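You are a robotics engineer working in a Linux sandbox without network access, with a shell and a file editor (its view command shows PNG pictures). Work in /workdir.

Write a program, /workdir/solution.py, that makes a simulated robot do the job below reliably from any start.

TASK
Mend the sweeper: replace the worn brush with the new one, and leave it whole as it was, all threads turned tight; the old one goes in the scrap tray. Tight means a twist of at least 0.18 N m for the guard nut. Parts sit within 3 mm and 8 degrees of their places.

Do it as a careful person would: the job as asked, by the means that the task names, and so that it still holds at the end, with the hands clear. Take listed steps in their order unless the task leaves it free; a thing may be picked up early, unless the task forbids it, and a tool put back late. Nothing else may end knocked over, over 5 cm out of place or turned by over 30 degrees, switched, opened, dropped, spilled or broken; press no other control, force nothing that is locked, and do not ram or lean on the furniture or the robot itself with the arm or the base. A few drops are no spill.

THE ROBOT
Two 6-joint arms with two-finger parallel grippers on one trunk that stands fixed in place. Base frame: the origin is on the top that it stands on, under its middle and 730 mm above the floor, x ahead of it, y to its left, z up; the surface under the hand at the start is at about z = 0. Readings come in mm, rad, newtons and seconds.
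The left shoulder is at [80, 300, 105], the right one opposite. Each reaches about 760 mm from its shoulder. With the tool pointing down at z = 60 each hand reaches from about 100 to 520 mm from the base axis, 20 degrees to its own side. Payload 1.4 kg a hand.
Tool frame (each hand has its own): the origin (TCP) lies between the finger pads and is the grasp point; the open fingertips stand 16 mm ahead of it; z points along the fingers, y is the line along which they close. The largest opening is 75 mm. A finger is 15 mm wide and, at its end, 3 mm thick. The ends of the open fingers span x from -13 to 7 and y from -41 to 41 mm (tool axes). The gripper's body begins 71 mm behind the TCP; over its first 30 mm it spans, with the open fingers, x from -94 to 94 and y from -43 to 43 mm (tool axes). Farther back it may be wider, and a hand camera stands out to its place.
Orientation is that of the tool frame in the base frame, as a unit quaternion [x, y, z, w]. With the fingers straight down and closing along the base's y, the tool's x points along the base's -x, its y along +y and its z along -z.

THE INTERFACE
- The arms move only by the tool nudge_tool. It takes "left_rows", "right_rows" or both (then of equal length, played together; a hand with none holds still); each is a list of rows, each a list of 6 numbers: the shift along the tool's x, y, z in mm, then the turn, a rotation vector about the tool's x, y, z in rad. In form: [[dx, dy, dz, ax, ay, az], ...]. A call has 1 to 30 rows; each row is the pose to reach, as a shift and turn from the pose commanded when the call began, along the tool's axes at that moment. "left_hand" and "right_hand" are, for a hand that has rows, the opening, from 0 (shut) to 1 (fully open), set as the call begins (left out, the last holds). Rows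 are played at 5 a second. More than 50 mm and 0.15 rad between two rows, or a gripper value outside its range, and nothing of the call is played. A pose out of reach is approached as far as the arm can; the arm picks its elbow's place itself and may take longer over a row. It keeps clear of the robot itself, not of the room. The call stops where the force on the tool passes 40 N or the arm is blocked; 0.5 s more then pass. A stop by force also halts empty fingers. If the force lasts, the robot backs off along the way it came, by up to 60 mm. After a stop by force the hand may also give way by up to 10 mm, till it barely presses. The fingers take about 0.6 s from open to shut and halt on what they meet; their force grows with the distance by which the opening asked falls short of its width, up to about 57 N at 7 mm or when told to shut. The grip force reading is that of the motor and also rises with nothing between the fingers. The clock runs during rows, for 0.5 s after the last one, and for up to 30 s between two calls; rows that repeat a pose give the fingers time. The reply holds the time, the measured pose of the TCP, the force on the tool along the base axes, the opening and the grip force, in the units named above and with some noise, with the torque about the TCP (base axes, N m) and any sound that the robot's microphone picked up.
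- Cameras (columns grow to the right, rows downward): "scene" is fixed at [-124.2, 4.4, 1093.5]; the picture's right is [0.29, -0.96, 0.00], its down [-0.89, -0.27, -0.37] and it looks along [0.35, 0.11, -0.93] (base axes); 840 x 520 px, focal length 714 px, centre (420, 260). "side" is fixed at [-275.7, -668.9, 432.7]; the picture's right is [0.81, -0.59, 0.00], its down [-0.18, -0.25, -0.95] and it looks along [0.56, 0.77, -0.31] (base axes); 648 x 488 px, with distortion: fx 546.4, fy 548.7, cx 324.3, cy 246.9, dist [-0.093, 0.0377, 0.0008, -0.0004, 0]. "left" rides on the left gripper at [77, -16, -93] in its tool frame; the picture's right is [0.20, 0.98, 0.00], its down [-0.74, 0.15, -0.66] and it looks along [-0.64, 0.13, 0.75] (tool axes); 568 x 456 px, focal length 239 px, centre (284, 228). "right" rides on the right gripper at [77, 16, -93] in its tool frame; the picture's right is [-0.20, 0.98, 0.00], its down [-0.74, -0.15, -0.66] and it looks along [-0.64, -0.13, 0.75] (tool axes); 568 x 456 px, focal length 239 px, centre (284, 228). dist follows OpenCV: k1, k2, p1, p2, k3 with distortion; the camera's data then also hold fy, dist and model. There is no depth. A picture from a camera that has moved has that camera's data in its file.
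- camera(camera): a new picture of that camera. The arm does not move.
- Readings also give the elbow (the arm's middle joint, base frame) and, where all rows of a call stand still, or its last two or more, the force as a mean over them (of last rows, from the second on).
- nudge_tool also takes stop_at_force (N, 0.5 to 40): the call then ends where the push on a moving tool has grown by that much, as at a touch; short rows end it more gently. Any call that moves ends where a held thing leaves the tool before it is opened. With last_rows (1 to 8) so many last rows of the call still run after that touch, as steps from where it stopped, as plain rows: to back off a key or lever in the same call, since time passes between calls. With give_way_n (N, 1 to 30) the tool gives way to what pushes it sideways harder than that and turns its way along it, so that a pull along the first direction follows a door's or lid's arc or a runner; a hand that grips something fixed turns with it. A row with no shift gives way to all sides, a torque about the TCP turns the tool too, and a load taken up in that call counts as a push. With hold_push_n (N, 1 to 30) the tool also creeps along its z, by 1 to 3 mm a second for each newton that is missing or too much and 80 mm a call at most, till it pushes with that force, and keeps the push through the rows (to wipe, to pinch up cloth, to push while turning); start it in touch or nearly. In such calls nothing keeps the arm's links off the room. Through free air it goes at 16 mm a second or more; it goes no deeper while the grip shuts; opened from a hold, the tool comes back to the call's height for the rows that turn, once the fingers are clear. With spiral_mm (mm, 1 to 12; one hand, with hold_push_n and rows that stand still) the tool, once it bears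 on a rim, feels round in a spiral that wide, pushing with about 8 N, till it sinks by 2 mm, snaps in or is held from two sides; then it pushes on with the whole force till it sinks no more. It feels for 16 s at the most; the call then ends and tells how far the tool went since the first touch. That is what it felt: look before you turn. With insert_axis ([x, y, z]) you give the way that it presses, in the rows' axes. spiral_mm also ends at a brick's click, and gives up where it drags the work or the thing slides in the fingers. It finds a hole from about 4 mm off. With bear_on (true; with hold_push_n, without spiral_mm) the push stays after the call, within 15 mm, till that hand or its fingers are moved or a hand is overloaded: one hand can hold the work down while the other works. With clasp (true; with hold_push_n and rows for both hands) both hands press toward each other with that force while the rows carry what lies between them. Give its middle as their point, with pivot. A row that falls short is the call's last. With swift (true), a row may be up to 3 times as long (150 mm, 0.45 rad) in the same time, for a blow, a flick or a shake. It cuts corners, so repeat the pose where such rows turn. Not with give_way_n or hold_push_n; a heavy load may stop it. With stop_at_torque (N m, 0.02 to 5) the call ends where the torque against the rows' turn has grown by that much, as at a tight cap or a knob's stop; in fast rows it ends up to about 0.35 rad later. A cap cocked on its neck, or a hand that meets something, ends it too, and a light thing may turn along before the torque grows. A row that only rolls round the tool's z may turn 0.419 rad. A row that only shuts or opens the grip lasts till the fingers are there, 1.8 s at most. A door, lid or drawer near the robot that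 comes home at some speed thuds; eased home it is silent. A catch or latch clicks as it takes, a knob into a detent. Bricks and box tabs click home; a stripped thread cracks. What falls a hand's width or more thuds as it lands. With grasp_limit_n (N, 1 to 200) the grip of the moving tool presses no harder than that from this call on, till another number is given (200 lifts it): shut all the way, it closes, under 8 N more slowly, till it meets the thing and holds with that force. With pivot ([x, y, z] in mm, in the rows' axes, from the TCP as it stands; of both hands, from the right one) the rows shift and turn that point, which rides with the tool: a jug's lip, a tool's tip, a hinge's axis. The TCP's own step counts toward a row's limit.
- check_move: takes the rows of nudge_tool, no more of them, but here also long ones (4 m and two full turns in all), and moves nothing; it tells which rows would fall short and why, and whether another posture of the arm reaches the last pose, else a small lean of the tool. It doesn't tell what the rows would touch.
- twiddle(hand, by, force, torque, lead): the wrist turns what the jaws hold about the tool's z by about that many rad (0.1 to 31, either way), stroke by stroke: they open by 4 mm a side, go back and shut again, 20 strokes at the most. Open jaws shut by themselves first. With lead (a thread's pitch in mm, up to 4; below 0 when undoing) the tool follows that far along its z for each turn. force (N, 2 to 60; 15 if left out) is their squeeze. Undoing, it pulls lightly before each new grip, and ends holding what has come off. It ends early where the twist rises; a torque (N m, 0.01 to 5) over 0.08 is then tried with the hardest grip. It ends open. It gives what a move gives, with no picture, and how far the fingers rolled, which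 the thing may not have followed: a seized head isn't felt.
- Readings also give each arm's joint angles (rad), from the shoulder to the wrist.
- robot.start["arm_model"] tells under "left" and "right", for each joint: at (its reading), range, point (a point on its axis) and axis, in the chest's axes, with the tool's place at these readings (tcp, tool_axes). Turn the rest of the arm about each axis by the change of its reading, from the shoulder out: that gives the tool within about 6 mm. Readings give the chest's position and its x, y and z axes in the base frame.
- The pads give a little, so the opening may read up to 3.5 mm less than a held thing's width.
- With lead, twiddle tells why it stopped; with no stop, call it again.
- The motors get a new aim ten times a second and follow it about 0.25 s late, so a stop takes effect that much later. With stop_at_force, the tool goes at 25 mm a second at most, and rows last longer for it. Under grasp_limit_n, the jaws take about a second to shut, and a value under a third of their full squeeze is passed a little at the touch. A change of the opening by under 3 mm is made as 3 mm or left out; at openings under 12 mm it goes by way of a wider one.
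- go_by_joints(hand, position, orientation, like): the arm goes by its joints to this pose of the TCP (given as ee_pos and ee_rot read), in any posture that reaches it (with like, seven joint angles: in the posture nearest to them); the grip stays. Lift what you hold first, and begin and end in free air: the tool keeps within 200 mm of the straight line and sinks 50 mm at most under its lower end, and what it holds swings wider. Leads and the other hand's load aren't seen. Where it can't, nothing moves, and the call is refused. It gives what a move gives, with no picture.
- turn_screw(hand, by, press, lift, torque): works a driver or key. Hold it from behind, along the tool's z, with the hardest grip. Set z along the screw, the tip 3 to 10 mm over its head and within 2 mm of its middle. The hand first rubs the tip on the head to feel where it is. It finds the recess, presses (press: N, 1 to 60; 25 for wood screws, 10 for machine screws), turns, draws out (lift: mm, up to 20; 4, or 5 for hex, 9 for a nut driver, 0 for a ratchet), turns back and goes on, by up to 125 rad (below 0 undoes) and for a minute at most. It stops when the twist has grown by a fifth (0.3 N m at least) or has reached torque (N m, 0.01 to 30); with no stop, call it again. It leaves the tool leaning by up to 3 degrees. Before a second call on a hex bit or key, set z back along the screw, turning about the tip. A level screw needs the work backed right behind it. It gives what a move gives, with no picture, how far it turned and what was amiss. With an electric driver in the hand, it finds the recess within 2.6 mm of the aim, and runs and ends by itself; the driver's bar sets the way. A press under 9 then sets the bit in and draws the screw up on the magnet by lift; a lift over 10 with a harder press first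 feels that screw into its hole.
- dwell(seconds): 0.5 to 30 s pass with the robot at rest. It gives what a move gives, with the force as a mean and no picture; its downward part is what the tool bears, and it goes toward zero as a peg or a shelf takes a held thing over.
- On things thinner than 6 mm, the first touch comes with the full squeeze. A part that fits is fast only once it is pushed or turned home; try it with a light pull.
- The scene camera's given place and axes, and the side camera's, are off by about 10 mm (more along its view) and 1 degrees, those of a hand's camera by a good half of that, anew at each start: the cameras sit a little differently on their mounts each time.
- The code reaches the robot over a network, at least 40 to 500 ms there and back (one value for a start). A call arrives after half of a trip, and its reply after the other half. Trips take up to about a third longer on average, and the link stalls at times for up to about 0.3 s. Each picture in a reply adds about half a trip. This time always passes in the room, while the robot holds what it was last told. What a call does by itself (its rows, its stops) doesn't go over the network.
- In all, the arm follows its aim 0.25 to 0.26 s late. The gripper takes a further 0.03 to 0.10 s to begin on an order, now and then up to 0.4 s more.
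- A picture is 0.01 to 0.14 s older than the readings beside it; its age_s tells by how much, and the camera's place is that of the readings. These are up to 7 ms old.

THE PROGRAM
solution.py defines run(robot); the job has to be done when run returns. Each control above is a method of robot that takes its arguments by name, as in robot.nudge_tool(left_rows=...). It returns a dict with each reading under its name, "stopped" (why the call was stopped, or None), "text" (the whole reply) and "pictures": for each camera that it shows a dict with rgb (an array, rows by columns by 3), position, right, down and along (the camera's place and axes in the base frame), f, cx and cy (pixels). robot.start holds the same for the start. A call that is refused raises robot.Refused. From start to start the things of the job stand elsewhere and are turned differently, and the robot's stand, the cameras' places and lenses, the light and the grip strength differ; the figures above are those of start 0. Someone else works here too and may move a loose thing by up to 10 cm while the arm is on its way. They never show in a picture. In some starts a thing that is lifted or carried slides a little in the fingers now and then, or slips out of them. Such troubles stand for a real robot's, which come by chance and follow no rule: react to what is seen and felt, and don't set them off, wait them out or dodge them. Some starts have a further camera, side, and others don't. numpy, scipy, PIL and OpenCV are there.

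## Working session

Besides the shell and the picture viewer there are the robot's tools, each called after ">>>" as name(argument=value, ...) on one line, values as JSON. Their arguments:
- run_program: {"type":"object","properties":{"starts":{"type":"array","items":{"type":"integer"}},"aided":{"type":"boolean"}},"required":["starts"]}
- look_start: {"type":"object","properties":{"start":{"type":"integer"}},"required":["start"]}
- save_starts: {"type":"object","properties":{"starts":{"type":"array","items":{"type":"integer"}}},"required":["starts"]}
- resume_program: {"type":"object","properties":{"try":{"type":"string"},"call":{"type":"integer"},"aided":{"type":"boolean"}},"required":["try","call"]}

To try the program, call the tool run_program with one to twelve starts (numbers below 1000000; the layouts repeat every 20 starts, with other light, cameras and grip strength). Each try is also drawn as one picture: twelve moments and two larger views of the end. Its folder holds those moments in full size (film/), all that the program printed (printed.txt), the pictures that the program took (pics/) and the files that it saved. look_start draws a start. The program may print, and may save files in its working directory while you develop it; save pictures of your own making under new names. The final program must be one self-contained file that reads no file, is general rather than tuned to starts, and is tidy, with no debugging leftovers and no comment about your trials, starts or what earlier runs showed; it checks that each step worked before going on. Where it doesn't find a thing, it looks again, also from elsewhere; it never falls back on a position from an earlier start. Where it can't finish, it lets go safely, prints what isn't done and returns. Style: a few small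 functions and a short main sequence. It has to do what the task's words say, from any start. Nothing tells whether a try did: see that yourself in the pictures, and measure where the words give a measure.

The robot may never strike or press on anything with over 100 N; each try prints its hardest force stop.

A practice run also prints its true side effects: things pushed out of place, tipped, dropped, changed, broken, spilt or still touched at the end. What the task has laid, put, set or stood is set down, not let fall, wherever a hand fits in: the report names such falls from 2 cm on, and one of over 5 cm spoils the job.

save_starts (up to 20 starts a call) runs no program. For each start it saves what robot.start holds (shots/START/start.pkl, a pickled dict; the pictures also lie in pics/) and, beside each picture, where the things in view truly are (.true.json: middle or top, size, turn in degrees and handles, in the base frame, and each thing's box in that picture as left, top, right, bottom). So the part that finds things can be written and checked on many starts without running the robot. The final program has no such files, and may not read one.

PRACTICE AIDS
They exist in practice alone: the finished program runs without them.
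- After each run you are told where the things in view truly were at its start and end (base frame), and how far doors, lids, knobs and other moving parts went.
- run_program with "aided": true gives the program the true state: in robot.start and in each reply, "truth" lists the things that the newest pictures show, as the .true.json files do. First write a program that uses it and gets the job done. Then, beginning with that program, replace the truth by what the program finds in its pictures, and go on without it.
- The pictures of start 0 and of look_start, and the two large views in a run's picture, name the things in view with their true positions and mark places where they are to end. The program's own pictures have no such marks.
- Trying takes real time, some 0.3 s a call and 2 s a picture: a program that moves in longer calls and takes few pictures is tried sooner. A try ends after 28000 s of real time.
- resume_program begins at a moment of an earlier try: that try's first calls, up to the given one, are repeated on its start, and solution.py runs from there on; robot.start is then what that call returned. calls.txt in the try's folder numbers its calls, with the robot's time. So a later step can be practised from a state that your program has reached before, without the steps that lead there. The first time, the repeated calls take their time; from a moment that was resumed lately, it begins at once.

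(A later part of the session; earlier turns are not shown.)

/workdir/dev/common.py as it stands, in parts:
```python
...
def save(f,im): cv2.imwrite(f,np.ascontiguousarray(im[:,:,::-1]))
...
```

```bash
cd /workdir; cat src/40_arm.py src/80_job.py; cat dev/dropd.py dev/cyc_guard.py dev/mk.sh dev/final.sh
```

```text
# ---------------------------------------------------------------- an arm

DOWN, TRUNK = np.diag([-1.0, 1.0, -1.0, 1.0]), 60.0
ERROR_SPREAD = np.r_[np.radians([1.2, 1.4, 1.4, 1.4, 1.2, 2.5]), 12, 12, 1.5, np.radians(1.5)]
ERROR_DRIFT = np.r_[np.radians([0.25, 0.15, 0.2, 0.2, 0.2, 0.2]), 0.4, 0.4, 0.3, np.radians(0.05)]
MOUNT_SLACK, MOST_SAG = [5, 5, 8, 0.006, 0.006, 0.008], np.repeat([8, 0.025], 3)
WIGGLE = np.outer([1, -0.85, 0.7, -0.6, 0.5, -0.4, 0.3, -0.2, 0.1, 0], np.radians([0.9, 0.9, 1.1, 1.45, 1.8, 1.8]))


class Trouble(Exception):
    """A step didn't work."""


def hand_pose(point, yaw, lean=0.0):
    """Fingers down at that point; lean tips them towards the yaw's direction."""
    return pose(point, yaw * Z) @ pose(turn=-lean * Y) @ DOWN


def step_between(A, B):
    D = inv(A) @ B
    return np.r_[D[:3, 3], turn_of(D)]


class Arm:
    """Goals are true poses.  `error` holds the joints' offsets and the arm's misplacement (x, y, z, yaw),
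    learnt from the hand camera's pictures of the sweeper; `aim` is the pose last commanded."""

    def __init__(self, robot, name):
        self.robot, self.name, self.side = robot, name, 1 if name == "left" else -1
        model, chest = robot.start["arm_model"][name], np.array(robot.start["chest position"])
        self.real = [i for i, axis in enumerate(model["axis"]) if norm(axis) > 0.5]
        self.rest, self.limits, self.axes, self.pivots = (
            np.array(model[key], float)[self.real] for key in ("at", "range", "axis", "point"))
        self.axes, self.pivots = unit(self.axes), self.pivots + chest
        self.rest_pose = frame(model["tcp"] + chest, np.array(model["tool_axes"]).T)
        self.error, self.doubt = np.zeros(10), np.diag(ERROR_SPREAD ** 2)
        self.load, self.held, self.sag = None, None, np.zeros(6)
        self.take(robot.start)
        self.aim = self.reading
        self.mount = self.given_mount = inv(self.reading) @ View(robot.start["pictures"][name]).eye
        self.mount_fits, self.white = [], np.ones(3)

    def take(self, reply):
        get = lambda key: np.array(reply[f"{self.name}_{key}"], float)
        self.reading = pose(get("ee_pos"), Rotation.from_quat(get("ee_rot")).as_rotvec())
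        self.joints, self.width = get("joint angles")[self.real], float(get("width"))
        self.twist, self.squeeze = get("ft_torque")[2], float(get("gripper_force"))
        self.force = get("ft_force")  #D

    def chain(self, joints):
        T, axes, pivots = np.eye(4), [], []
        for axis, pivot, angle in zip(self.axes, self.pivots, joints - self.rest):
            axes.append(T[:3, :3] @ axis)
            pivots.append(place(T, pivot))
            link = pose(turn=axis * angle)
            link[:3, 3] = pivot - link[:3, :3] @ pivot
            T = T @ link
        T = T @ self.rest_pose
        return T, np.hstack([np.cross(axes, T[:3, 3] - pivots), axes]).T

    def stand(self, error=None):
        error = self.error if error is None else error
        return pose(error[6:9], error[9] * Z)

    def true_pose(self, error=None):
        error = self.error if error is None else error
        correction = self.chain(self.joints + error[:6])[0] @ inv(self.chain(self.joints)[0])
        return self.stand(error) @ correction @ self.reading

    def solve(self, goal):
        """Joint readings for a goal, and how far (rad) they are from any limit."""
        if goal[0, 3] < TRUNK:
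            return self.rest, -1.0
        goal = inv(self.stand()) @ goal
        joints, way = self.rest.copy(), goal[:3, 3] - self.pivots[0]
        joints[0] += np.arctan2(way[1], way[0]) * self.axes[0, 2]
        across = inv(self.chain(joints)[0])[:3, :3] @ goal[:3, :3]
        roll = np.arctan2(across[1, 0] - across[0, 1], across[0, 0] + across[1, 1])
        joints[5] += roll * np.sign(self.axes[5] @ self.rest_pose[:3, 2])
        for _ in range(25):
            T, slope = self.chain(joints)
            miss = difference(goal, T)
            if norm(miss[:3]) + 200 * norm(miss[3:]) < 0.02:
                joints = joints - self.error[:6]
                joints[5] = (joints[5] + np.pi) % (2 * np.pi) - np.pi
                room = np.minimum(joints - self.limits[:, 0], self.limits[:, 1] - joints)
                return joints, min(room.min(), 0.5 * room[2] - 0.1)
            step = np.linalg.solve(slope, miss)
            joints = joints + step * min(1, 0.4 / abs(step).max())
        return joints, -1.0

    def room(self, *goals):
        return min(self.solve(goal)[1] for goal in goals)

    def joints_for(self, goal):
        joints, room = self.solve(goal)
        if room < -0.02:
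            raise Trouble(f"the {self.name} arm can't reach {goal[:3, 3].round()}")
        return joints

    def play(self, aims, opening=None, **options):
        """Plays the aims, in short enough rows; tells whether a stop that was asked for ended them."""
        path, longest = [], 2.9 if options.get("swift") else 0.97
        for A, B in zip([self.aim, *aims], aims):
            step = step_between(A, B)
            n = int(max(norm(step[:3]) / 50, norm(step[3:]) / 0.15) / longest) + 1
            path += [A @ pose(*np.split(step * (i + 1) / n, 2)) for i in range(n)]
        if opening is not None:
            options[f"{self.name}_hand"] = float(np.clip(opening / 75, 0, 1))
        for i in range(0, len(path), 30):
            options[f"{self.name}_rows"] = [step_between(self.aim, aim).tolist() for aim in path[i:i + 30]]
            reply = self.robot.nudge_tool(**options)
            self.take(reply)
            fell_short = "out of reach" in reply["text"]
            self.aim = self.reading if reply["stopped"] or fell_short else path[i:i + 30][-1]
            if self.load and (self.width < self.load.width - 4.5 or "left the tool" in str(reply["stopped"])):
                raise self.unload().lost("slipped out")
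            if fell_short:
                raise Trouble(f"the {self.name} arm came to the end of its reach")
            if reply["stopped"] and not {"stop_at_force", "stop_at_torque"} & set(options):
                raise Trouble(f"the {self.name} arm {reply['stopped']}")
            if reply["stopped"]:
                return True
        return False

    def unload(self):
        part, self.load, self.sag = self.load, None, np.zeros(6)
        part.pose = upright(self.true_pose() @ self.held)
        return part

    def aim_for(self, joints):
        return nudged(self.chain(joints)[0], self.sag)

    def follow(self, goals, opening=None, **options):
        return self.play([self.aim_for(self.joints_for(goal)) for goal in goals], opening, **options)

    def go(self, goal, opening=None, pace=20.0, shake=0.0, wiggle=0.0, **options):
        """Goes by the joints at that pace (mm a row).  A shake on the way and a fading wiggle at the end
        free them of their friction."""
        joints, here = self.joints_for(goal), nudged(self.aim, -self.sag)
        end = self.chain(joints)[0]
        start = self.joints + np.linalg.solve(self.chain(self.joints)[1], difference(here, self.reading))
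        n = int(max(norm(end[:3, 3] - here[:3, 3]), abs(joints - start).max() * 220) / pace) + 1
        aims = [self.aim_for(start + (joints - start) * i / n + shake * WIGGLE[0] * (-1) ** (n + 1 - i))
                for i in range(1, n + 1)]
        for aim, level in zip(aims, np.linspace(here[2, 3], end[2, 3], n + 1)[1:] * (not shake)):
            aim[2, 3] = max(aim[2, 3], level)
        if wiggle:
            aims += [self.aim_for(joints + wiggle * row) for row in WIGGLE]
        return self.play(aims, opening, **options)

    def settle(self, goal):
        self.go(goal, pace=8, wiggle=1.0)
        self.note_sag()

    def note_sag(self, turn_share=0.6):
        """Notes how far the arm, at rest in free air, hangs off its aim."""
        dbg('  settle', (self.aim - self.reading)[:3, 3].round(1), np.degrees(difference(self.aim, self.reading)[3:]).round(1), self.sag[:3].round(1), np.degrees(self.sag[3:]).round(1))  #D
        sag = np.clip(difference(self.aim, self.reading), -MOST_SAG, MOST_SAG)
        self.sag = self.sag + np.repeat([0.6, turn_share], 3) * (sag - self.sag)

    def grip(self, opening):
        self.play([self.aim] * 4, opening)

    def shot(self):
        return self.robot.camera(camera=self.name)["pictures"][self.name]

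    def situate(self, view):
        view.tool, view.white = self.true_pose(), self.white
        view.eye = view.tool @ self.mount
        view.hidden = view.cover([place(view.tool, hull) for hull in hand_hulls(self.width)])
        return view

    def calibrate_camera(self, picture):
        """Finds the camera's true place on the hand from the outline of the fingers."""
        view, outline = View(picture), moved(inv(self.given_mount), fingers(self.width))
        fit = search(view, lambda eye: outline, view.eye, MOUNT_SLACK, 30)
        dbg('mount', self.name, fit.count, round(fit.share, 2), (fit.x * MOUNT_SLACK)[:3].round(1))  #D
        if fit.share > 0.6:
            self.mount_fits.append(fit)
            fits = self.mount_fits
            x = np.linalg.solve(sum(f.firmness for f in fits), sum(f.firmness @ f.x for f in fits)) * MOUNT_SLACK
            self.mount = self.given_mount @ inv(pose(x[:3], x[3:]))

    def learn(self, fit):
        """Updates the arm's error from a fit of a thing that is known to stand at the fit's guess."""
        def seen_at(error):
            return step_between(fit.guess, fit.view.tool @ inv(self.true_pose(error)) @ fit.guess) / fit.slack

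        here = seen_at(self.error)
        slope = np.array([(seen_at(self.error + 1e-3 * spread * e) - here) / (1e-3 * spread)
                          for spread, e in zip(ERROR_SPREAD, np.eye(10))]).T
        doubt = self.doubt + np.diag(ERROR_DRIFT ** 2)
        gain = doubt @ slope.T @ inv(slope @ doubt @ slope.T + 4 * inv(fit.firmness))
        self.error = self.error + gain @ (fit.x - here)
        self.doubt = doubt - gain @ slope @ doubt


# ---------------------------------------------------------------- the job

def survey(bench):
    for arm in bench.arms:
        arm.calibrate_camera(arm.shot())
        arm.go(home_pose(arm), 44)
        arm.calibrate_camera(arm.shot())
    find_sweeper(bench)
    for part in (bench.guard, bench.worn, *bench.nuts.values()):
        part.pose, part.sure = bench.on_sweeper(part.home), True


def take_off_nut(bench, arm):
    if on_stud(bench, bench.nuts[arm]):
        unscrew(bench, arm)
    park(bench, bench.nuts[arm])


def scrap_worn_brush(bench):
    worn, tray = bench.worn, bench.tray

    def in_tray():
        return above(bench.at_rest(tray, tray.pose), 6)

    find(bench, tray, bench.left)
    arm = fetch(bench, worn, in_tray())
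    travel(bench, arm, raised(arm, best_turn(bench, arm, worn, in_tray(), inv(arm.held))[1] @ inv(arm.held), 85))
    if not bench.locate(bench.look(arm), tray):
        raise tray.lost("wasn't where it had been")
    set_down(bench, arm, in_tray(), 25)
    view = bench.look(arm)
    bench.locate(view, tray)
    confirm(bench, view, worn, in_tray(), 38)


def put_in_new_brush(bench):
    find(bench, bench.new, bench.right)
    put_in(bench, bench.new, 22.5)


def put_on_nut(bench, arm):
    nut = bench.nuts[arm]
    if not on_stud(bench, nut):
        nut.height = THREAD
        put_in(bench, nut, 3, THREAD)
        nut.fast = True
    screw_down(bench, arm)


def free_hands(bench, keep_load=False):
    for arm in bench.arms:
        if arm.load and not keep_load:
            lower(arm)
            part = arm.load
            let_go(arm)
            part.sure = False
        elif not arm.load and arm.squeeze > 8:
            arm.grip(arm.width + 12)


def withdraw(bench):
    free_hands(bench)
    for arm in bench.arms:
        go_home(bench, arm)


def persist(bench, step, *args):
    """Tries a step till it works, with a fresh grip after three failures in one; tells whether it did."""
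    stuck = 0
    for _ in range(12):
        try:
            free_hands(bench, stuck < 3 or not bench.sure)
            if not bench.sure and step not in (survey, withdraw):
                find_sweeper(bench)
            step(bench, *args)
            return True
        except (Trouble, bench.robot.Refused) as trouble:
            stuck = stuck % 3 + 1 if any(arm.load for arm in bench.arms) else 0
            print(f"Trouble: {trouble}")
            dbg('TROUBLE', _N[0], trouble)  #D
    return False


def run(robot):
    bench = Bench(robot)
    steps = [("find the sweeper", survey),
             ("take off the left nut", take_off_nut, bench.left),
             ("take off the right nut", take_off_nut, bench.right),
             ("take off the guard", park, bench.guard),
             ("put the worn brush in the scrap tray", scrap_worn_brush),
             ("put in the new brush", put_in_new_brush),
             ("put the guard back", put_in, bench.guard, 18),
             ("screw the right nut tight", put_on_nut, bench.right),
             ("screw the left nut tight", put_on_nut, bench.left)]
    bench, steps = dev_start(bench, steps)  #D
    while steps and persist(bench, *steps[0][1:]):
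        state(bench, steps[0][0], len(steps) - 1)  #D
        steps.pop(0)
    if not persist(bench, withdraw):
        steps.append(("take the hands clear",))
    print("Not done: " + "; ".join(step[0] for step in steps) if steps else "The sweeper is mended.")

# forced drops after a random distance of carrying (development only)
_ARMED={}; _play=Arm.play
def _dplay(self,aims,opening=None,**o):
    p=self.load
    if p and opening is None and p.name in _ARMED:
        way=np.cumsum([norm((A-B)[:3,3]) for A,B in zip([self.aim,*aims],aims)])
        if way[-1]>_ARMED[p.name]:
            k=int(np.searchsorted(way,_ARMED.pop(p.name)))
            k=max(k-2,0)
            if k: _play(self,aims[:k],opening,**o)
            self.load=None
            _play(self,aims[k:k+4],p.width+12)
            _play(self,[self.aim]*3,p.width-7)
            self.load=p
            raise self.unload().lost(f"slipped out (forced at {self.true_pose()[:3,3].round()})")
        _ARMED[p.name]-=way[-1]
    return _play(self,aims,opening,**o)
Arm.play=_dplay
def _arm_drop(bench,part,lo,hi):
    _ARMED.clear(); _ARMED[part.name]=_rng.uniform(lo,hi)
def _seed(b):
    global _rng
    _rng=np.random.default_rng(int(abs(b.left.reading.sum()+b.right.reading.sum()*7)*1000)+_SALT)
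_SALT=0

def dev_steps(b,steps):
    _seed(b); S=dict((s[0],s) for s in steps); out=steps[:3]
    off,on=S["take off the guard"],S["put the guard back"]
    drop=("arm",_arm_drop,b.guard,25,105)
    def take(bench):
        bench.guard.pose=bench.guard.pose; park(bench,bench.guard)
    out+=[off] if abs(b.left.reading[0,3]-_X202)<0.3 else [drop,off]
    out+=[drop,on,drop,off,drop,on,drop,off,S["put the worn brush in the scrap tray"],drop,on,drop,off]
    return out
_X202=-1
#!/bin/bash
cd /workdir; cat src/[0-8]*.py "$@" dev/hook.py > solution.py; python3 -m pyflakes solution.py 2>/dev/null | grep -v redefinition; python3 -c "import ast;ast.parse(open('solution.py').read())"
#!/bin/bash
cd /workdir; cat src/[0-8]*.py | grep -v '#D$' > solution.py; python3 dev/undef.py; python3 -c "import ast;ast.parse(open('solution.py').read())"; wc solution.py
```

View /workdir/runs/021_start202/film/10_517s.png

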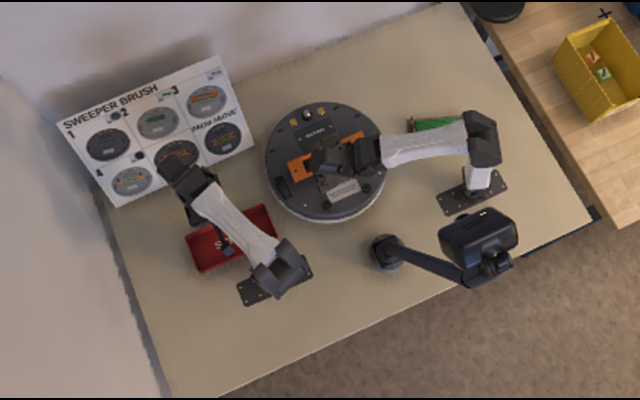

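```bash
cd /workdir; cat dev/hook.py; sed -n 95,135p runs/021_start202/calls.txt | tr '\n' ';'; ls runs/021_start202/pics | grep png | tr '\n' ' '
```

```text
# ---- development only
import pickle as _pk, traceback as _tb
_LOG=[]; _N=[0]; _F=open('dbg.txt','w'); _T={}
def dbg(*a):
    print(*a,file=_F); _F.flush()
def pv(T): return f'{T[:3,3].round(1)} {np.degrees(turn_of(T)).round(1)}'
np.set_printoptions(suppress=True,linewidth=200)
class _Spy:
    def __init__(s,r): s._r=r; s.start=r.start; s.Refused=r.Refused; s.n=0
    def __getattr__(s,k):
        f=getattr(s._r,k)
        def g(**a):
            r=f(**a); s.n+=1
            txt=[l for l in r['text'].split('\n') if not l.startswith(('left_','right_','chest','clock','taken','head pan'))]
            h='left' if ('left_rows' in a or a.get('hand')=='left') else 'right'
            aa={x:(f'{len(y)}x{np.round(y[-1],2).tolist()}' if x.endswith('_rows') and x!='last_rows' else (round(y,2) if isinstance(y,float) else y)) for x,y in a.items()}
            dbg(f'  [{s.n}]',aa,*([f"t={r['clock']} p={r[h+'_ee_pos']} F={r[h+'_ft_force']} M={r[h+'_ft_torque']} w={r[h+'_width']} g={r[h+'_gripper_force']}"] if 'clock' in r else []),*txt)
            s.last=r; _N[0]=s.n
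            new=[]
            for x in r.get('truth') or []:
                if 'centre' not in x or 'wheel' in x['name']: continue
                old=_T.setdefault(x['name'],[]); c=np.array(x['centre'])
                if all(norm(c-o)>2.5 for o in old[-2 if 'nut' in x['name'] else -1:]): new.append((x['name'],x['centre'],x.get('yaw'),x.get('tilt')))
                else: 
                    o=min(old[-2:],key=lambda o:norm(c-o)); old[:]=[p for p in old if p is not o]; c=o
                old.append(c)
            if new: dbg('  TRUE',new)
            return r
        return g
def keep(view,name,**k):
    _LOG.append(dict(name=name,rgb=view.rgb,f=view.f,centre=view.centre,eye=view.eye.copy(),tool=getattr(view,'tool',None),hidden=np.packbits(view.hidden),**k))
def state(b,name='',left=None):
    _LOG.append(dict(name='state '+name,n=_N[0],left=left,S=b.sweeper,busy=b.busy.name,parts={p.name:p.pose for p in b.parts+[b.tray]},sure={p.name:p.sure for p in b.parts+[b.tray]},heights=[n.height for n in b.nuts.values()],
        arms=[dict(mount=a.mount,error=a.error,doubt=a.doubt,aim=a.aim,given_mount=a.given_mount,held=a.held,sag=a.sag,load=a.load and a.load.name) for a in b.arms]))
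    dbg('STATE',name,_N[0])
def dev_start(b,steps):
    if '_STATES' in globals() and b.robot.start['clock']>1:
        s=restore(b)
        if s.get('left'): steps=steps[-s['left']:]
    if 'dev_steps' in globals(): steps=dev_steps(b,steps)
    return b,steps
_run=run
def run(robot):
    robot=_Spy(robot)
    if '_STATES' in globals() and robot.start['clock']>1: patch_start(robot)
    try: _run(robot)
    except Exception:
        dbg(_tb.format_exc()); print("CRASH", _tb.format_exc()[-300:])
    finally: _pk.dump(_LOG,open('views.pkl','wb'))
95 283.2 s nudge_tool;96 287.2 s nudge_tool;97 291.5 s nudge_tool;98 295.5 s nudge_tool;99 299.7 s nudge_tool;100 303.6 s nudge_tool;101 305.1 s nudge_tool;102 309.3 s nudge_tool;103 313.4 s nudge_tool;104 314.9 s nudge_tool;105 318.9 s nudge_tool;106 322.9 s nudge_tool;107 324.5 s nudge_tool;108 328.5 s nudge_tool;109 332.6 s nudge_tool;110 334.2 s nudge_tool;111 338.2 s nudge_tool;112 342.0 s nudge_tool;113 343.6 s nudge_tool;114 344.8 s nudge_tool;115 345.9 s nudge_tool;116 349.1 s nudge_tool;117 350.6 s nudge_tool;118 351.0 s camera;119 354.1 s nudge_tool;120 356.7 s nudge_tool;121 358.6 s nudge_tool;122 360.4 s nudge_tool;123 362.2 s nudge_tool;124 362.5 s camera;125 363.8 s nudge_tool;126 366.2 s nudge_tool;127 366.5 s camera;128 367.7 s nudge_tool;129 369.3 s nudge_tool;130 372.3 s nudge_tool;131 372.6 s camera;132 375.9 s nudge_tool;133 379.7 s nudge_tool;134 381.5 s nudge_tool;135 381.8 s camera;000_left.png 000_right.png 000_scene.png 000_side.png 001_left.png 003_left.png 004_right.png 007_right.png 008_scene.png 010_left.png 011_left.png 014_left.png 017_left.png 019_left.png 022_left.png 083_left.png 090_left.png 095_right.png 097_right.png 099_right.png 102_right.png 151_right.png 158_right.png 161_right.png 165_right.png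 170_right.png 176_right.png 178_right.png 183_right.png 188_right.png 190_right.png 195_right.png 200_right.png 202_right.png 207_right.png 212_right.png 214_right.png 219_right.png 224_right.png 226_right.png 230_right.png 236_right.png 238_right.png 242_right.png 248_right.png 250_right.png 254_right.png 259_right.png 262_right.png 266_right.png 271_right.png 273_right.png 277_right.png 283_right.png 285_right.png 289_right.png 294_right.png 297_right.png 301_right.png 
```

```bash
cd /workdir; python3 -c "
from PIL import Image
ims=[Image.open(f'runs/021_start202/pics/{n}_right.png') for n in (176,178,183,188,195,207)]
W=Image.new('RGB',(568*3,456*2))
for i,m in enumerate(ims): W.paste(m,(568*(i%3),456*(i//3)))
W.save('/tmp/m.png')"; sed -n 135,165p runs/021_start202/calls.txt | tr '\n' ';'; grep -n "_STATES\|def restore\|def patch_start" -r dev/*.py | head
```

```text
135 381.8 s camera;136 384.0 s nudge_tool;137 385.0 s nudge_tool;138 386.0 s nudge_tool;139 387.0 s nudge_tool;140 389.6 s nudge_tool;141 389.9 s camera;142 394.4 s nudge_tool;143 394.8 s camera;144 396.2 s nudge_tool;145 397.4 s nudge_tool;146 400.4 s nudge_tool;147 400.7 s camera;148 404.0 s nudge_tool;149 407.8 s nudge_tool;150 409.0 s nudge_tool;151 411.5 s nudge_tool;152 411.8 s camera;153 416.0 s nudge_tool;154 416.2 s camera;155 417.6 s nudge_tool;156 418.9 s nudge_tool;157 421.9 s nudge_tool;158 422.2 s camera;159 425.4 s nudge_tool;160 429.1 s nudge_tool;161 430.4 s nudge_tool;162 433.0 s nudge_tool;163 433.3 s camera;164 437.7 s nudge_tool;165 438.0 s camera;dev/_blob.py:2:_STATES=[{'name': 'state nut held', 'n': 248, 'S': [[0.9999277198531151, -0.012023105644971376, 0.0, 408.6420898714366], [0.012023105644971376, 0.9999277198531151, 0.0, -46.53660908147383], [0.0, 0.0, 1.0, 0.0], [0.0, 0.0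, 0.0, 1.0]], 'closed': True, 'parts': {'guard': [[0.9998652133666527, -0.016418133245232308, 0.0, 408.81507081551376], [0.016418133245232308, 0.9998652133666527, 0.0, -47.252497199804736], [0.0, 0.0, 1.0, 76.73326078533191], [0.0, 0.0, 0.0, 1.0]], 'left nut': [[-0.8605281575520976, 0.5094028759832363, 0.0, 280.08095869192283], [-0.5094028759832363, -0.8605281575520976, 0.0, 10.05563799791542], [0.0, 0.0, 1.0, 78.23892966575602], [0.0, 0.0, 0.0, 1.0]], 'right nut': [[0.7119576226795246, 0.7022224316472094, 0.0, 281.8984137190667], [-0.7022224316472094, 0.7119576226795246, 0.0, -108.11644847793586], [0.0, 0.0, 1.0, 77.60415104403748], [0.0, 0.0, 0.0, 1.0]], 'worn brush': [[-0.9626882150533749, -0.27061300892112894, 0.0, 295.8117998147167], [0.27061300892112894, -0.9626882150533749, 0.0, 255.97870503038266], [0.0, 0.0, 1.0, 19.553476663129658], [0.0, 0.0, 0.0, 1.0]], 'new brush': [[0.9999028739029401, -0.013937100151792713, 0.0, 408.92567137772056], [0.013937100151792713, 0.9999028739029401, 0.0, -46.569195644495956], [0.0, 0.0, 1.0, 65.99347022290668], [0.0, 0.0, 0.0, 1.0]], 'scrap tray': [[0.9612616959383189, 0.27563735581699916, 0.0, 296.0], [-0.27563735581699916, 0.9612616959383189, 0.0, 256.0], [0.0, 0.0, 1.0, 15.0], [0.0, 0.0, 0.0, 1.0]]}, 'arms': [{'mount': [[0.19687446301794992, -0.7415801830943113, -0.6413261867826708, 81.38186272932346], [0.980396730719667, 0.15419059787736983, 0.12266829223726383, -14.836753670322029], [0.007918093557257236, -0.6529043510101816, 0.7573989782316793, -98.3199926793105], [0.0, 0.0, 0.0, 1.0]], 'error': [-0.005297546914174524, 0.011089827030639801, -0.004383052361078545, -0.049466103502516505, -0.04421648143528186, -0.015224044238980425, -5.188552984231938, 14.391546581532374, 1.3657381258784955, 0.016420870746029107], 'doubt': [[0.00024654820962248167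, 1.8525240510164682e-06, -2.27481720091856e-06, 2.622202700006081e-07, 4.360791675371846e-06, 1.0671313033054456e-05, 0.07328508308318718, -0.010652707396216056, 8.709182648566731e-05, 0.0002363838491823864], [1.8525240510164332e-06, 1.9017860844181262e-05, -1.4475663420097045e-05, -3.930937562079003e-06, 9.978576221031271e-07, 5.844339003095938e-07, -0.002031494562013178, 0.002965028393634033, 0.0022347493098418356, 2.4737395837856115e-06], [-2.2748172009185203e-06, -1.4475663420097037e-05, 4.274280673600356e-05, -3.0361569266901226e-05, -7.46385399857272e-07, -2.7043870465021602e-06, 0.001785876602459426, -0.0029487979017092268, 0.005783266296868414, -1.4497294128361499e-06], [2.622202700006293e-07, -3.930937562079007e-06, -3.0361569266901206e-05, 3.773572121917041e-05, -5.838360974993512e-07, 1.9759905734117916e-06, 0.00021985270792224592, -0.00030365147259878015, -0.007969463494287172, -8.732429663605711e-07], [4.360791675371849e-06, 9.978576221031233e-07, -7.463853998572614e-07, -5.83836097499354e-07, 5.187966789593772e-06, 8.316423445664412e-06, 0.0007338164994726105, 0.0010995578480457431, -0.00018687554283395826, -2.3922622269405555e-06], [1.0671313033054413e-05, 5.844339003095776e-07, -2.7043870465021344e-06, 1.975990573411784e-06, 8.316423445664417e-06, 2.2030767425612896e-05, 0.002130449171071662, 0.0032893995323697066, -0.0003139259823481702, -6.7494233415886625e-06], [0.07328508308318718, -0.00203149456201318, 0.0017858766024594418, 0.00021985270792223665, 0.0007338164994726124, 0.0021304491710716694, 22.38506505674784, -3.723976661802339, -0.19464035405798472, 0.07080865329924882], [-0.010652707396216045, 0.0029650283936340283, -0.0029487979017092285, -0.00030365147259877543, 0.0010995578480457436, 0.003289399532369707, -3.7239766618023364, 2.392298573765279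, 0.17619806304144403, -0.014580612945736968], [8.709182648566419e-05, 0.0022347493098418387, 0.0057832662968684105, -0.007969463494287172, -0.00018687554283395886, -0.0003139259823481716, -0.19464035405798713, 0.1761980630414454, 2.182409574729766, 0.0004192474158033574], [0.00023638384918238644, 2.4737395837855966e-06, -1.4497294128360959e-06, -8.732429663606071e-07, -2.3922622269405525e-06, -6.749423341588652e-06, 0.07080865329924882, -0.014580612945736971, 0.0004192474158033651, 0.00024389094958705878]], 'aim': [[-0.4800469020866387, 0.8576046954107805, 0.18457832539711333, 277.11681624566523], [0.8256591998596916, 0.5127919421974988, -0.2352260821090437, 10.756057347194556], [-0.29638127046774543, 0.03947924045239867, -0.9542533898756803, 115.54069071897445], [0.0, 0.0, 0.0, 1.0]], 'given_mount': [[0.2034193405484373, -0.738792510870768, -0.6424999593557222, 76.5400778260692], [0.9790916712977279, 0.15367267453296532, 0.1332824380678345, -15.020501230279763], [0.00026662006640234507, -0.6561785846727635, 0.7546055883245161, -93.95371748457026], [0.0, 0.0, 0.0, 1.0]], 'held': [[-0.0036371440396534456, -0.9401306785256306, -0.34079477472251807, -2.8832240663732023], [-0.9999746751496091, 0.0013346089819582835, 0.006990556365453055, 0.0023175428430590728], [-0.006117208731775939, 0.34081156980625255, -0.940111724021953, 14.257904742875084], [0.0, 0.0, 0.0, 1.0]], 'load': 'left nut'}, {'mount': [[-0.2074400007215787, -0.7399061343069974, -0.6399277760150021, 81.04169772289275], [0.9782278348660235, -0.16106917200336698, -0.13087025988925538, 17.085148131845827], [-0.006240928934281189, -0.6531428896076454, 0.7572089649238262, -99.55593713596366], [0.0, 0.0, 0.0, 1.0]], 'error': [0.0014344598133959286, -0.0024259732580850547, 0.00013373557950282892, -0.031299367457191134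, 0.05033417154683347, -0.0017290270423196198, -0.3400322391884064, 11.69827203938867, 0.0955960603404469, 0.013520041056855944], 'doubt': [[0.00026311330704588236, 4.140169256445945e-06, -7.3311012206636865e-06, -1.3779548136554403e-06, 3.899221867731026e-06, 1.603134786563143e-05, 0.0762510992230773, 0.00993123940315684, -0.0003756834463672012, -0.00024748894621867814], [4.1401692564459485e-06, 3.8108614464154385e-05, -4.453924898744721e-05, 7.973893966819797e-06, -6.23032356766626e-07, -3.484866097018813e-06, -0.005738925005653082, -0.0031497373416340246, 0.002975759378090366, -7.262294222808882e-06], [-7.331101220663633e-06, -4.4539248987447205e-05, 9.197085469816901e-05, -4.765700011761792e-05, -2.6328215176364735e-07, -8.21665744950632e-07, 0.006083294251542161, 0.005257625029797447, 0.006579124622266777, 6.2804835788107424e-06], [-1.377954813655501e-06, 7.973893966819773e-06, -4.765700011761789e-05, 4.169600735760878e-05, -2.6179754416376065e-07, -3.0486435026419624e-06, -0.001030820707976796, 0.00025401655460708034, -0.008948740574331326, -8.292707679106847e-07], [3.899221867731038e-06, -6.230323567666189e-07, -2.6328215176365444e-07, -2.6179754416376547e-07, 3.2973780573753367e-06, 5.640955219306448e-06, 0.0005630217086864188, -0.0014775250706956851, -0.00027408842326612383, 1.4205805037934894e-06], [1.6031347865631604e-05, -3.4848660970187694e-06, -8.216657449506922e-07, -3.048643502641967e-06, 5.640955219306442e-06, 2.4987064224694576e-05, 0.002992138318176097, -0.008094398304838595, -0.0016199236140859465, 7.242709912929134e-06], [0.0762510992230773, -0.00573892500565311, 0.0060832942515421625, -0.001030820707976786, 0.0005630217086864178, 0.002992138318176091, 23.705191831188902, 4.35493276855436, -0.6063079789041939, -0.0732217271425811], [0.009931239403156834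, -0.0031497373416340345, 0.005257625029797456, 0.0002540165546070783, -0.001477525070695685, -0.008094398304838596, 4.354932768554362, 4.3412291963711, 0.19050097433154972, -0.017839998632365184], [-0.00037568344636719237, 0.002975759378090364, 0.006579124622266778, -0.008948740574331327, -0.0002740884232661237, -0.001619923614085948, -0.6063079789041901, 0.1905009743315498, 2.777876146657702, -0.0011370835845084773], [-0.0002474889462186782, -7.262294222808836e-06, 6.280483578810757e-06, -8.292707679107045e-07, 1.4205805037934879e-06, 7.242709912929121e-06, -0.0732217271425811, -0.017839998632365194, -0.0011370835845084715, 0.0002547134768539246]], 'aim': [[-0.992536261913718, 0.0112765135142882, 0.12142738171147968, 200.65526749998662], [0.018158679540101377, 0.9982812572598466, 0.055720676243737, -339.4547859549203], [-0.1205903443220194, 0.057509752622155574, -0.9910351140144509, 169.9835646164675], [0.0, 0.0, 0.0, 1.0]], 'given_mount': [[-0.20398657167955375, -0.7388825215521054, -0.6422165506425572, 77.78317785320439], [0.9789717474330515, -0.15526463342985378, -0.13231481902557174, 16.717348923003044], [-0.0019484101977766005, -0.6557023051283983, 0.7550170135480431, -93.81070028543294], [0.0, 0.0, 0.0, 1.0]], 'held': [[0.011335466872120042, -0.9388788932664907, -0.34406094077863897, -0.207901106492141], [-0.9999237081418353, -0.008954436511773904, -0.00850858170550984, 0.08836927777593928], [0.004907655924553111, 0.34413114047619636, -0.9389087671695683, 16.364946480810616], [0.0, 0.0, 0.0, 1.0]], 'load': None}]}, {'name': 'state nut held', 'n': 251, 'S': [[0.9997330504636079, -0.02310471403694759, 0.0, 404.7858248269451], [0.02310471403694759, 0.9997330504636079, 0.0, 35.99773116127273], [0.0, 0.0, 1.0, 0.0], [0.0, 0.0, 0.0, 1.0]], 'closed': True, 'parts': {'guard':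 [[-0.9997889328802946, 0.02054482149063041, 0.0, 404.81366177022244], [-0.02054482149063041, -0.9997889328802946, 0.0, 36.13325532542638], [0.0, 0.0, 0.9999999999999999, 76.68284362376775], [0.0, 0.0, 0.0, 1.0]], 'left nut': [[-0.6886952592276369, 0.7250509222926195, 0.0, 277.33350960794957], [-0.7250509222926195, -0.6886952592276369, 0.0, 92.64478954063976], [0.0, 0.0, 0.9999999999999999, 79.41965033812357], [0.0, 0.0, 0.0, 1.0]], 'right nut': [[0.8777602866712175, 0.47910007215910744, 0.0, 277.9558366355557], [-0.47910007215910744, 0.8777602866712175, 0.0, -27.407963764478005], [0.0, 0.0, 1.0, 77.5097068368676], [0.0, 0.0, 0.0, 1.0]], 'worn brush': [[0.9999996400959417, -0.0008484149852608477, 0.0, 301.54267960059786], [0.0008484149852608477, 0.9999996400959417, 0.0, 346.50999761174967], [0.0, 0.0, 1.0, 20.22089067226868], [0.0, 0.0, 0.0, 1.0]], 'new brush': [[0.999807938943876, -0.019598092376521475, 0.0, 404.5594145857488], [0.019598092376521475, 0.999807938943876, 0.0, 34.633944330365345], [0.0, 0.0, 1.0, 68.60066950474115], [0.0, 0.0, 0.0, 1.0]], 'scrap tray': [[1.0, 0.0, 0.0, 302.0], [0.0, 1.0, 0.0, 346.0], [0.0, 0.0, 1.0, 15.0], [0.0, 0.0, 0.0, 1.0]]}, 'arms': [{'mount': [[0.209291566317842, -0.7335996019019307, -0.6465513625053717, 79.18150518770605], [0.9778051802057269, 0.16356396290864833, 0.13093456228385306, -14.515964925574563], [0.009698960308726457, -0.6596047711523518, 0.7515500489268713, -104.49398787582622], [0.0, 0.0, 0.0, 1.0]], 'error': [-0.019292270226550386, -0.004728428803281431, 0.007281500723436166, 0.020086965017551108, -0.007034223097198852, -0.029342389465030476, 6.398922175464513, -11.722694736053006, -1.3908942697233468, 0.009681462308937142], 'doubt': [[0.0002707548884707124, 6.24198603292742e-06, -8.202214835563448e-06, 1.9249489117468947e-06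, 7.777111405288512e-06, 2.5540012558784507e-05, 0.07702087621216454, -0.007661475964526422, -0.0005160240978838845, 0.00024454698062989635], [6.241986032927434e-06, 3.035297869843565e-05, -2.223074361843259e-05, -4.192477221860173e-06, 1.8030337669540253e-06, 3.1633089520941957e-06, -0.0035060347367363463, 0.004193958939660352, 0.0022307559012216495, 4.254021746378708e-06], [-8.202214835563443e-06, -2.223074361843261e-05, 5.834687153938484e-05, -4.236286093039818e-05, -2.6136938019618897e-06, -7.387165991750144e-06, 0.0025795350629071677, -0.004338063707879451, 0.008344861032657674, -1.8853423917532148e-06], [1.924948911746945e-06, -4.192477221860146e-06, -4.23628609303982e-05, 5.414474510443788e-05, 1.081428877923441e-06, 4.246656730672803e-06, 0.0007566537196253783, -0.00020892910152400554, -0.010473841792618644, -2.1338454412234776e-06], [7.777111405288518e-06, 1.803033766954005e-06, -2.6136938019618664e-06, 1.0814288779234459e-06, 5.2344659553892556e-06, 1.1008596737453776e-05, 0.0007101259554934266, 0.0016657788298363547, -0.000371574171060809, -2.028203692332511e-06], [2.554001255878448e-05, 3.163308952094138e-06, -7.3871659917500826e-06, 4.2466567306728015e-06, 1.100859673745377e-05, 3.723924945230314e-05, 0.002963038554999752, 0.007181183764392452, -0.0010930816457363297, -7.89445838046468e-06], [0.07702087621216455, -0.003506034736736341, 0.0025795350629071513, 0.0007566537196253679, 0.0007101259554934205, 0.0029630385549997444, 23.45963250189283, -3.9973885116123458, -0.24020559673014003, 0.07361104921370383], [-0.007661475964526451, 0.0041939589396603385, -0.004338063707879435, -0.0002089291015240051, 0.001665778829836357, 0.007181183764392459, -3.997388511612351, 3.542331658515692, -0.07812087971519996, -0.015681846181706514], [-0.0005160240978838874, 0.0022307559012216443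, 0.008344861032657679, -0.010473841792618644, -0.0003715741710608099, -0.0010930816457363306, -0.24020559673013858, -0.07812087971520056, 2.673681604508062, 0.0006071636380349739], [0.0002445469806298964, 4.254021746378742e-06, -1.8853423917532695e-06, -2.133845441223534e-06, -2.0282036923325068e-06, -7.894458380464596e-06, 0.07361104921370383, -0.01568184618170649, 0.0006071636380349766, 0.000253243131615749]], 'aim': [[-0.6931497170364646, 0.6917417550941819, 0.20257545268736352, 268.238547476246], [0.6632647853484764, 0.7221427098118263, -0.19644269185254126, 96.43232869973257], [-0.28217599878251237, -0.001803032127915795, -0.9593609616751336, 120.21005552882805], [0.0, 0.0, 0.0, 1.0]], 'given_mount': [[0.2016544125762812, -0.7380264222670117, -0.6439351659323082, 76.70638283405316], [0.9794562790790536, 0.15258282366493608, 0.1318479400485648, -14.764893562769885], [0.0009461823977829901, -0.6572940604920976, 0.7536336130910566, -93.49785425663924], [0.0, 0.0, 0.0, 1.0]], 'held': [[-0.004975879379360547, -0.9650456428617578, -0.262034630951597, -1.464537232206908], [-0.9999853191738217, 0.005364140603892083, -0.000766441395226401, -0.2061463304731319], [0.002145241532485629, 0.2620269703467933, -0.9650581665110389, 14.70635916982701], [0.0, 0.0, 0.0, 1.0]], 'load': 'left nut'}, {'mount': [[-0.19602048149703188, -0.7420913691173969, -0.640996389003198, 77.07585894693857], [0.9805776466610719, -0.14394558546751882, -0.1332184194961304, 12.179110937892126], [0.006591638817908178, -0.654660269380906, 0.755894491309345, -84.05570729904184], [0.0, 0.0, 0.0, 1.0]], 'error': [-0.0036695433680990425, 0.012591332824297667, -0.0023822465026175233, 0.036826146159966947, -0.007478731380534584, -0.020546594366940903, 14.91948825494048, -12.73092059337316, -0.548085222544308, 0.017042118810189796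], 'doubt': [[0.0002489027530336143, 1.6480471995345391e-06, -2.6492008927805216e-06, -1.0803479437212003e-06, 2.8000217924977294e-06, 8.583286745764268e-06, 0.07425437726247303, 0.012705309813085675, 3.517809208280608e-05, -0.00024028171290960818], [1.6480471995344953e-06, 3.124885017005005e-05, -4.1621630509030694e-05, 1.0215179309135373e-05, -5.81016736460342e-07, -1.2172895390715294e-06, -0.003265098004245491, -0.003181848463905193, 0.003128060609815622, -2.989914066507354e-06], [-2.649200892780375e-06, -4.162163050903072e-05, 8.978837085377673e-05, -4.514005426465847e-05, 2.1976244159876528e-07, -3.0443758420398176e-06, 0.0026521204945136167, 0.004633009012940481, 0.0041878751205845135, 2.3120858668859038e-08], [-1.0803479437214218e-06, 1.0215179309135407e-05, -4.514005426465849e-05, 3.4330629860530016e-05, -1.4122400226233908e-07, -2.3149032764764042e-07, -2.328703760241823e-05, 0.00023000718435163916, -0.006563590037997211, 9.866737596872345e-07], [2.800021792497708e-06, -5.81016736460335e-07, 2.1976244159875236e-07, -1.412240022623232e-07, 3.257182320225333e-06, 5.044096727570103e-06, 0.0007916819507798742, -0.0012876460171374, -0.0001234875035766651, 2.166413085205109e-06], [8.5832867457643e-06, -1.2172895390714996e-06, -3.044375842039947e-06, -2.314903276475301e-07, 5.044096727570109e-06, 1.8114706813705922e-05, 0.00307358488317407, -0.005817822881193401, -0.0013212807730543486, 8.50053079945218e-06], [0.07425437726247304, -0.0032650980042454726, 0.002652120494513553, -2.3287037602360552e-05, 0.0007916819507798833, 0.003073584883174087, 22.751600831434097, 4.094997201096058, -0.7470581096087282, -0.07113412089888636], [0.012705309813085708, -0.003181848463905196, 0.004633009012940499, 0.0002300071843516268, -0.001287646017137399, -0.005817822881193396, 4.094997201096068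, 3.5985131962117243, -0.1857572718393522, -0.018511779380265277], [3.517809208281226e-05, 0.0031280606098156136, 0.004187875120584529, -0.006563590037997219, -0.0001234875035766618, -0.001321280773054329, -0.7470581096087232, -0.18575727183935462, 2.3599026222018678, -0.0012885284742519627], [-0.00024028171290960826, -2.9899140665073617e-06, 2.312085866879138e-08, 9.866737596872281e-07, 2.166413085205107e-06, 8.500530799452203e-06, -0.07113412089888638, -0.01851177938026526, -0.0012885284742519927, 0.0002488272871682061]], 'aim': [[-0.9823559717024584, 0.0350924800932701, 0.1836988369626277, 197.1148253906893], [0.03252476538563816, 0.9993267983505307, -0.016973206387901854, -326.7871672794735], [-0.18417080250986537, -0.010698969080269653, -0.9828360227237768, 171.3042931037161], [0.0, 0.0, 0.0, 1.0]], 'given_mount': [[-0.20303474891002246, -0.7390307570008071, -0.6423475935518544, 78.09559168908766], [0.9791676631474132, -0.15139577254425984, -0.13531447632149482, 16.214822146835672], [0.0027528497013127157, -0.6564395328303597, 0.7543736219911066, -93.70591284160136], [0.0, 0.0, 0.0, 1.0]], 'held': [[-0.0017543656912725853, -0.9407540927213532, -0.3390850324462057, -0.5238691674114122], [-0.9999839169603123, -0.00017839828310071404, 0.005668685452833707, 0.13049631883330903], [-0.0053933312277171215, 0.3390895238754445, -0.9407386495601164, 11.697507031887653], [0.0, 0.0, 0.0, 1.0]], 'load': None}]}]
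dev/_blob.py:4:def restore(robot):
dev/_blob.py:9:    s=min(_STATES,key=lambda s:sum(norm((np.array(d['aim'])-a.reading)[:3,3]) for d,a in zip(s['arms'],b.arms)))
dev/hook.py:38:    if '_STATES' in globals() and b.robot.start['clock']>1:
dev/hook.py:46:    if '_STATES' in globals() and robot.start['clock']>1: patch_start(robot)
dev/mkres.py:15:_STATES={out!r}
dev/mkres.py:17:def patch_start(robot):
dev/mkres.py:21:def restore(b):
dev/mkres.py:22:    s=min(_STATES,key=lambda s:sum(norm((np.array(d['aim'])-a.reading)[:3,3]) for d,a in zip(s['arms'],b.arms)))
```

View /tmp/m.png

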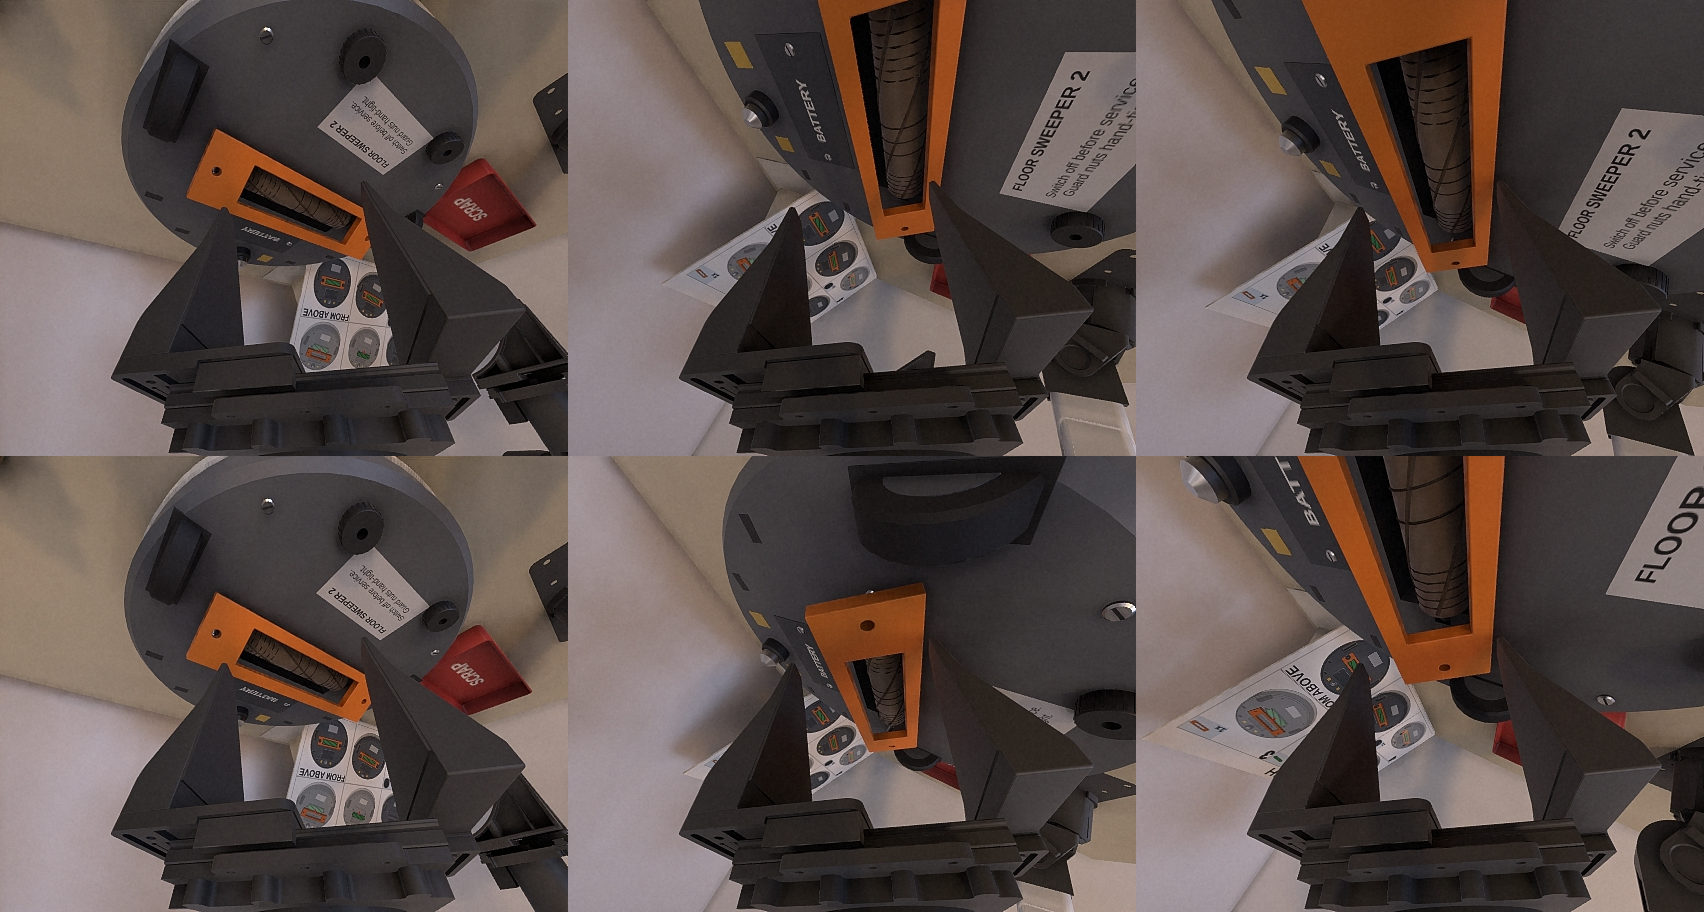

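```bash
cd /workdir; cat dev/mkres.py; ls shots | head -30; cat src/10_geom.py
```

```text
import sys,pickle,base64,zlib,numpy as np
S=pickle.load(open('/workdir/shots/0/start.pkl','rb'))
def plain(x):
    if isinstance(x,np.ndarray): return x.tolist()
    if isinstance(x,dict): return {k:plain(v) for k,v in x.items()}
    if isinstance(x,(list,tuple)): return [plain(v) for v in x]
    if isinstance(x,np.generic): return x.item()
    return x
out=[]
for a in sys.argv[1:]:
    run,name=a.split(':')
    st=[d for d in pickle.load(open(f'/workdir/runs/{run}/views.pkl','rb')) if d['name']=='state '+name or (d['name'].startswith('state') and str(d['n'])==name)][0]
    print(run,name,st['n']); out.append(plain(st))
open('/workdir/dev/_blob.py','w').write(f'''
_STATES={out!r}
_MODEL={plain(S['arm_model'])!r}
def patch_start(robot):
    st=dict(robot.start); st.setdefault('arm_model',_MODEL); st.setdefault('chest position',[0.1,-0.1,105.0])
    pic=dict(rgb=np.zeros((8,8,3),np.uint8),f=1,cx=1,cy=1,position=[0,0,0],right=[1,0,0],down=[0,1,0],along=[0,0,1])
    st['pictures']=dict(left=pic,right=pic); robot.start=st; robot.last=st
def restore(b):
    s=min(_STATES,key=lambda s:sum(norm((np.array(d['aim'])-a.reading)[:3,3]) for d,a in zip(s['arms'],b.arms)))
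    A=lambda x:None if x is None else np.array(x)
    b.sweeper,b.sure,b.busy=A(s['S']),True,getattr(b,s['busy'])
    P={{p.name:p for p in b.parts+[b.tray]}}
    for n,T in s['parts'].items(): P[n].pose=A(T); P[n].sure=s['sure'][n]
    for n,h in zip(b.nuts.values(),s['heights']): n.height=h
    for d,a in zip(s['arms'],b.arms):
        for k in ('mount','error','doubt','aim','given_mount','held','sag'): setattr(a,k,A(d[k]))
        a.load=P[d['load']] if d['load'] else None
    b.robot.n=s['n']; dbg('RESTORED',s['name'],s['n'])
    return s
''')
0
1
10
11
12
13
14
15
16
17
18
19
2
3
4
5
6
7
8
9
"""Mends the sweeper: nuts and guard off, the worn brush to the scrap tray, the new brush in, guard and nuts back on.

Things are found by fitting their outlines to the hand cameras' pictures.  Each picture of the sweeper also tells
where the hand truly is.  Every step is checked, and tried again from a fresh look if it didn't work.
"""
from itertools import product

import cv2
import numpy as np
from scipy.ndimage import map_coordinates
from scipy.spatial.transform import Rotation

inv, norm = np.linalg.inv, np.linalg.norm
X, Y, Z = np.eye(3)


# ---------------------------------------------------------------- poses (4 x 4 matrices, mm)

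def pose(position=(0, 0, 0), turn=(0, 0, 0)):
    T = np.eye(4)
    T[:3, :3] = cv2.Rodrigues(np.array(turn, float))[0]
    T[:3, 3] = position
    return T


def frame(position, axes):
    return pose(position, Rotation.from_matrix(axes).as_rotvec())


def turn_of(T):
    return Rotation.from_matrix(T[:3, :3]).as_rotvec()


def yaw_of(T):
    return np.arctan2(-T[0, 1], T[1, 1])


def upright(T):
    return pose(T[:3, 3], yaw_of(T) * Z)


def place(T, points):
    return np.asarray(points, float) @ T[:3, :3].T + T[:3, 3]


def above(T, height):
    return pose(height * Z) @ T


def difference(A, B):
    """The shift and turn, along the base's axes, that take B to A."""
    return np.r_[A[:3, 3] - B[:3, 3], cv2.Rodrigues(A[:3, :3] @ B[:3, :3].T)[0].ravel()]


def nudged(T, by):
    return frame(T[:3, 3] + by[:3], (pose(turn=by[3:]) @ T)[:3, :3])


def apart(A, B):
    """The distance between two poses as seen from above."""
    return norm((A - B)[:2, 3])


def unit(v):
    return v / np.maximum(norm(v, axis=-1, keepdims=True), 1e-9)
```

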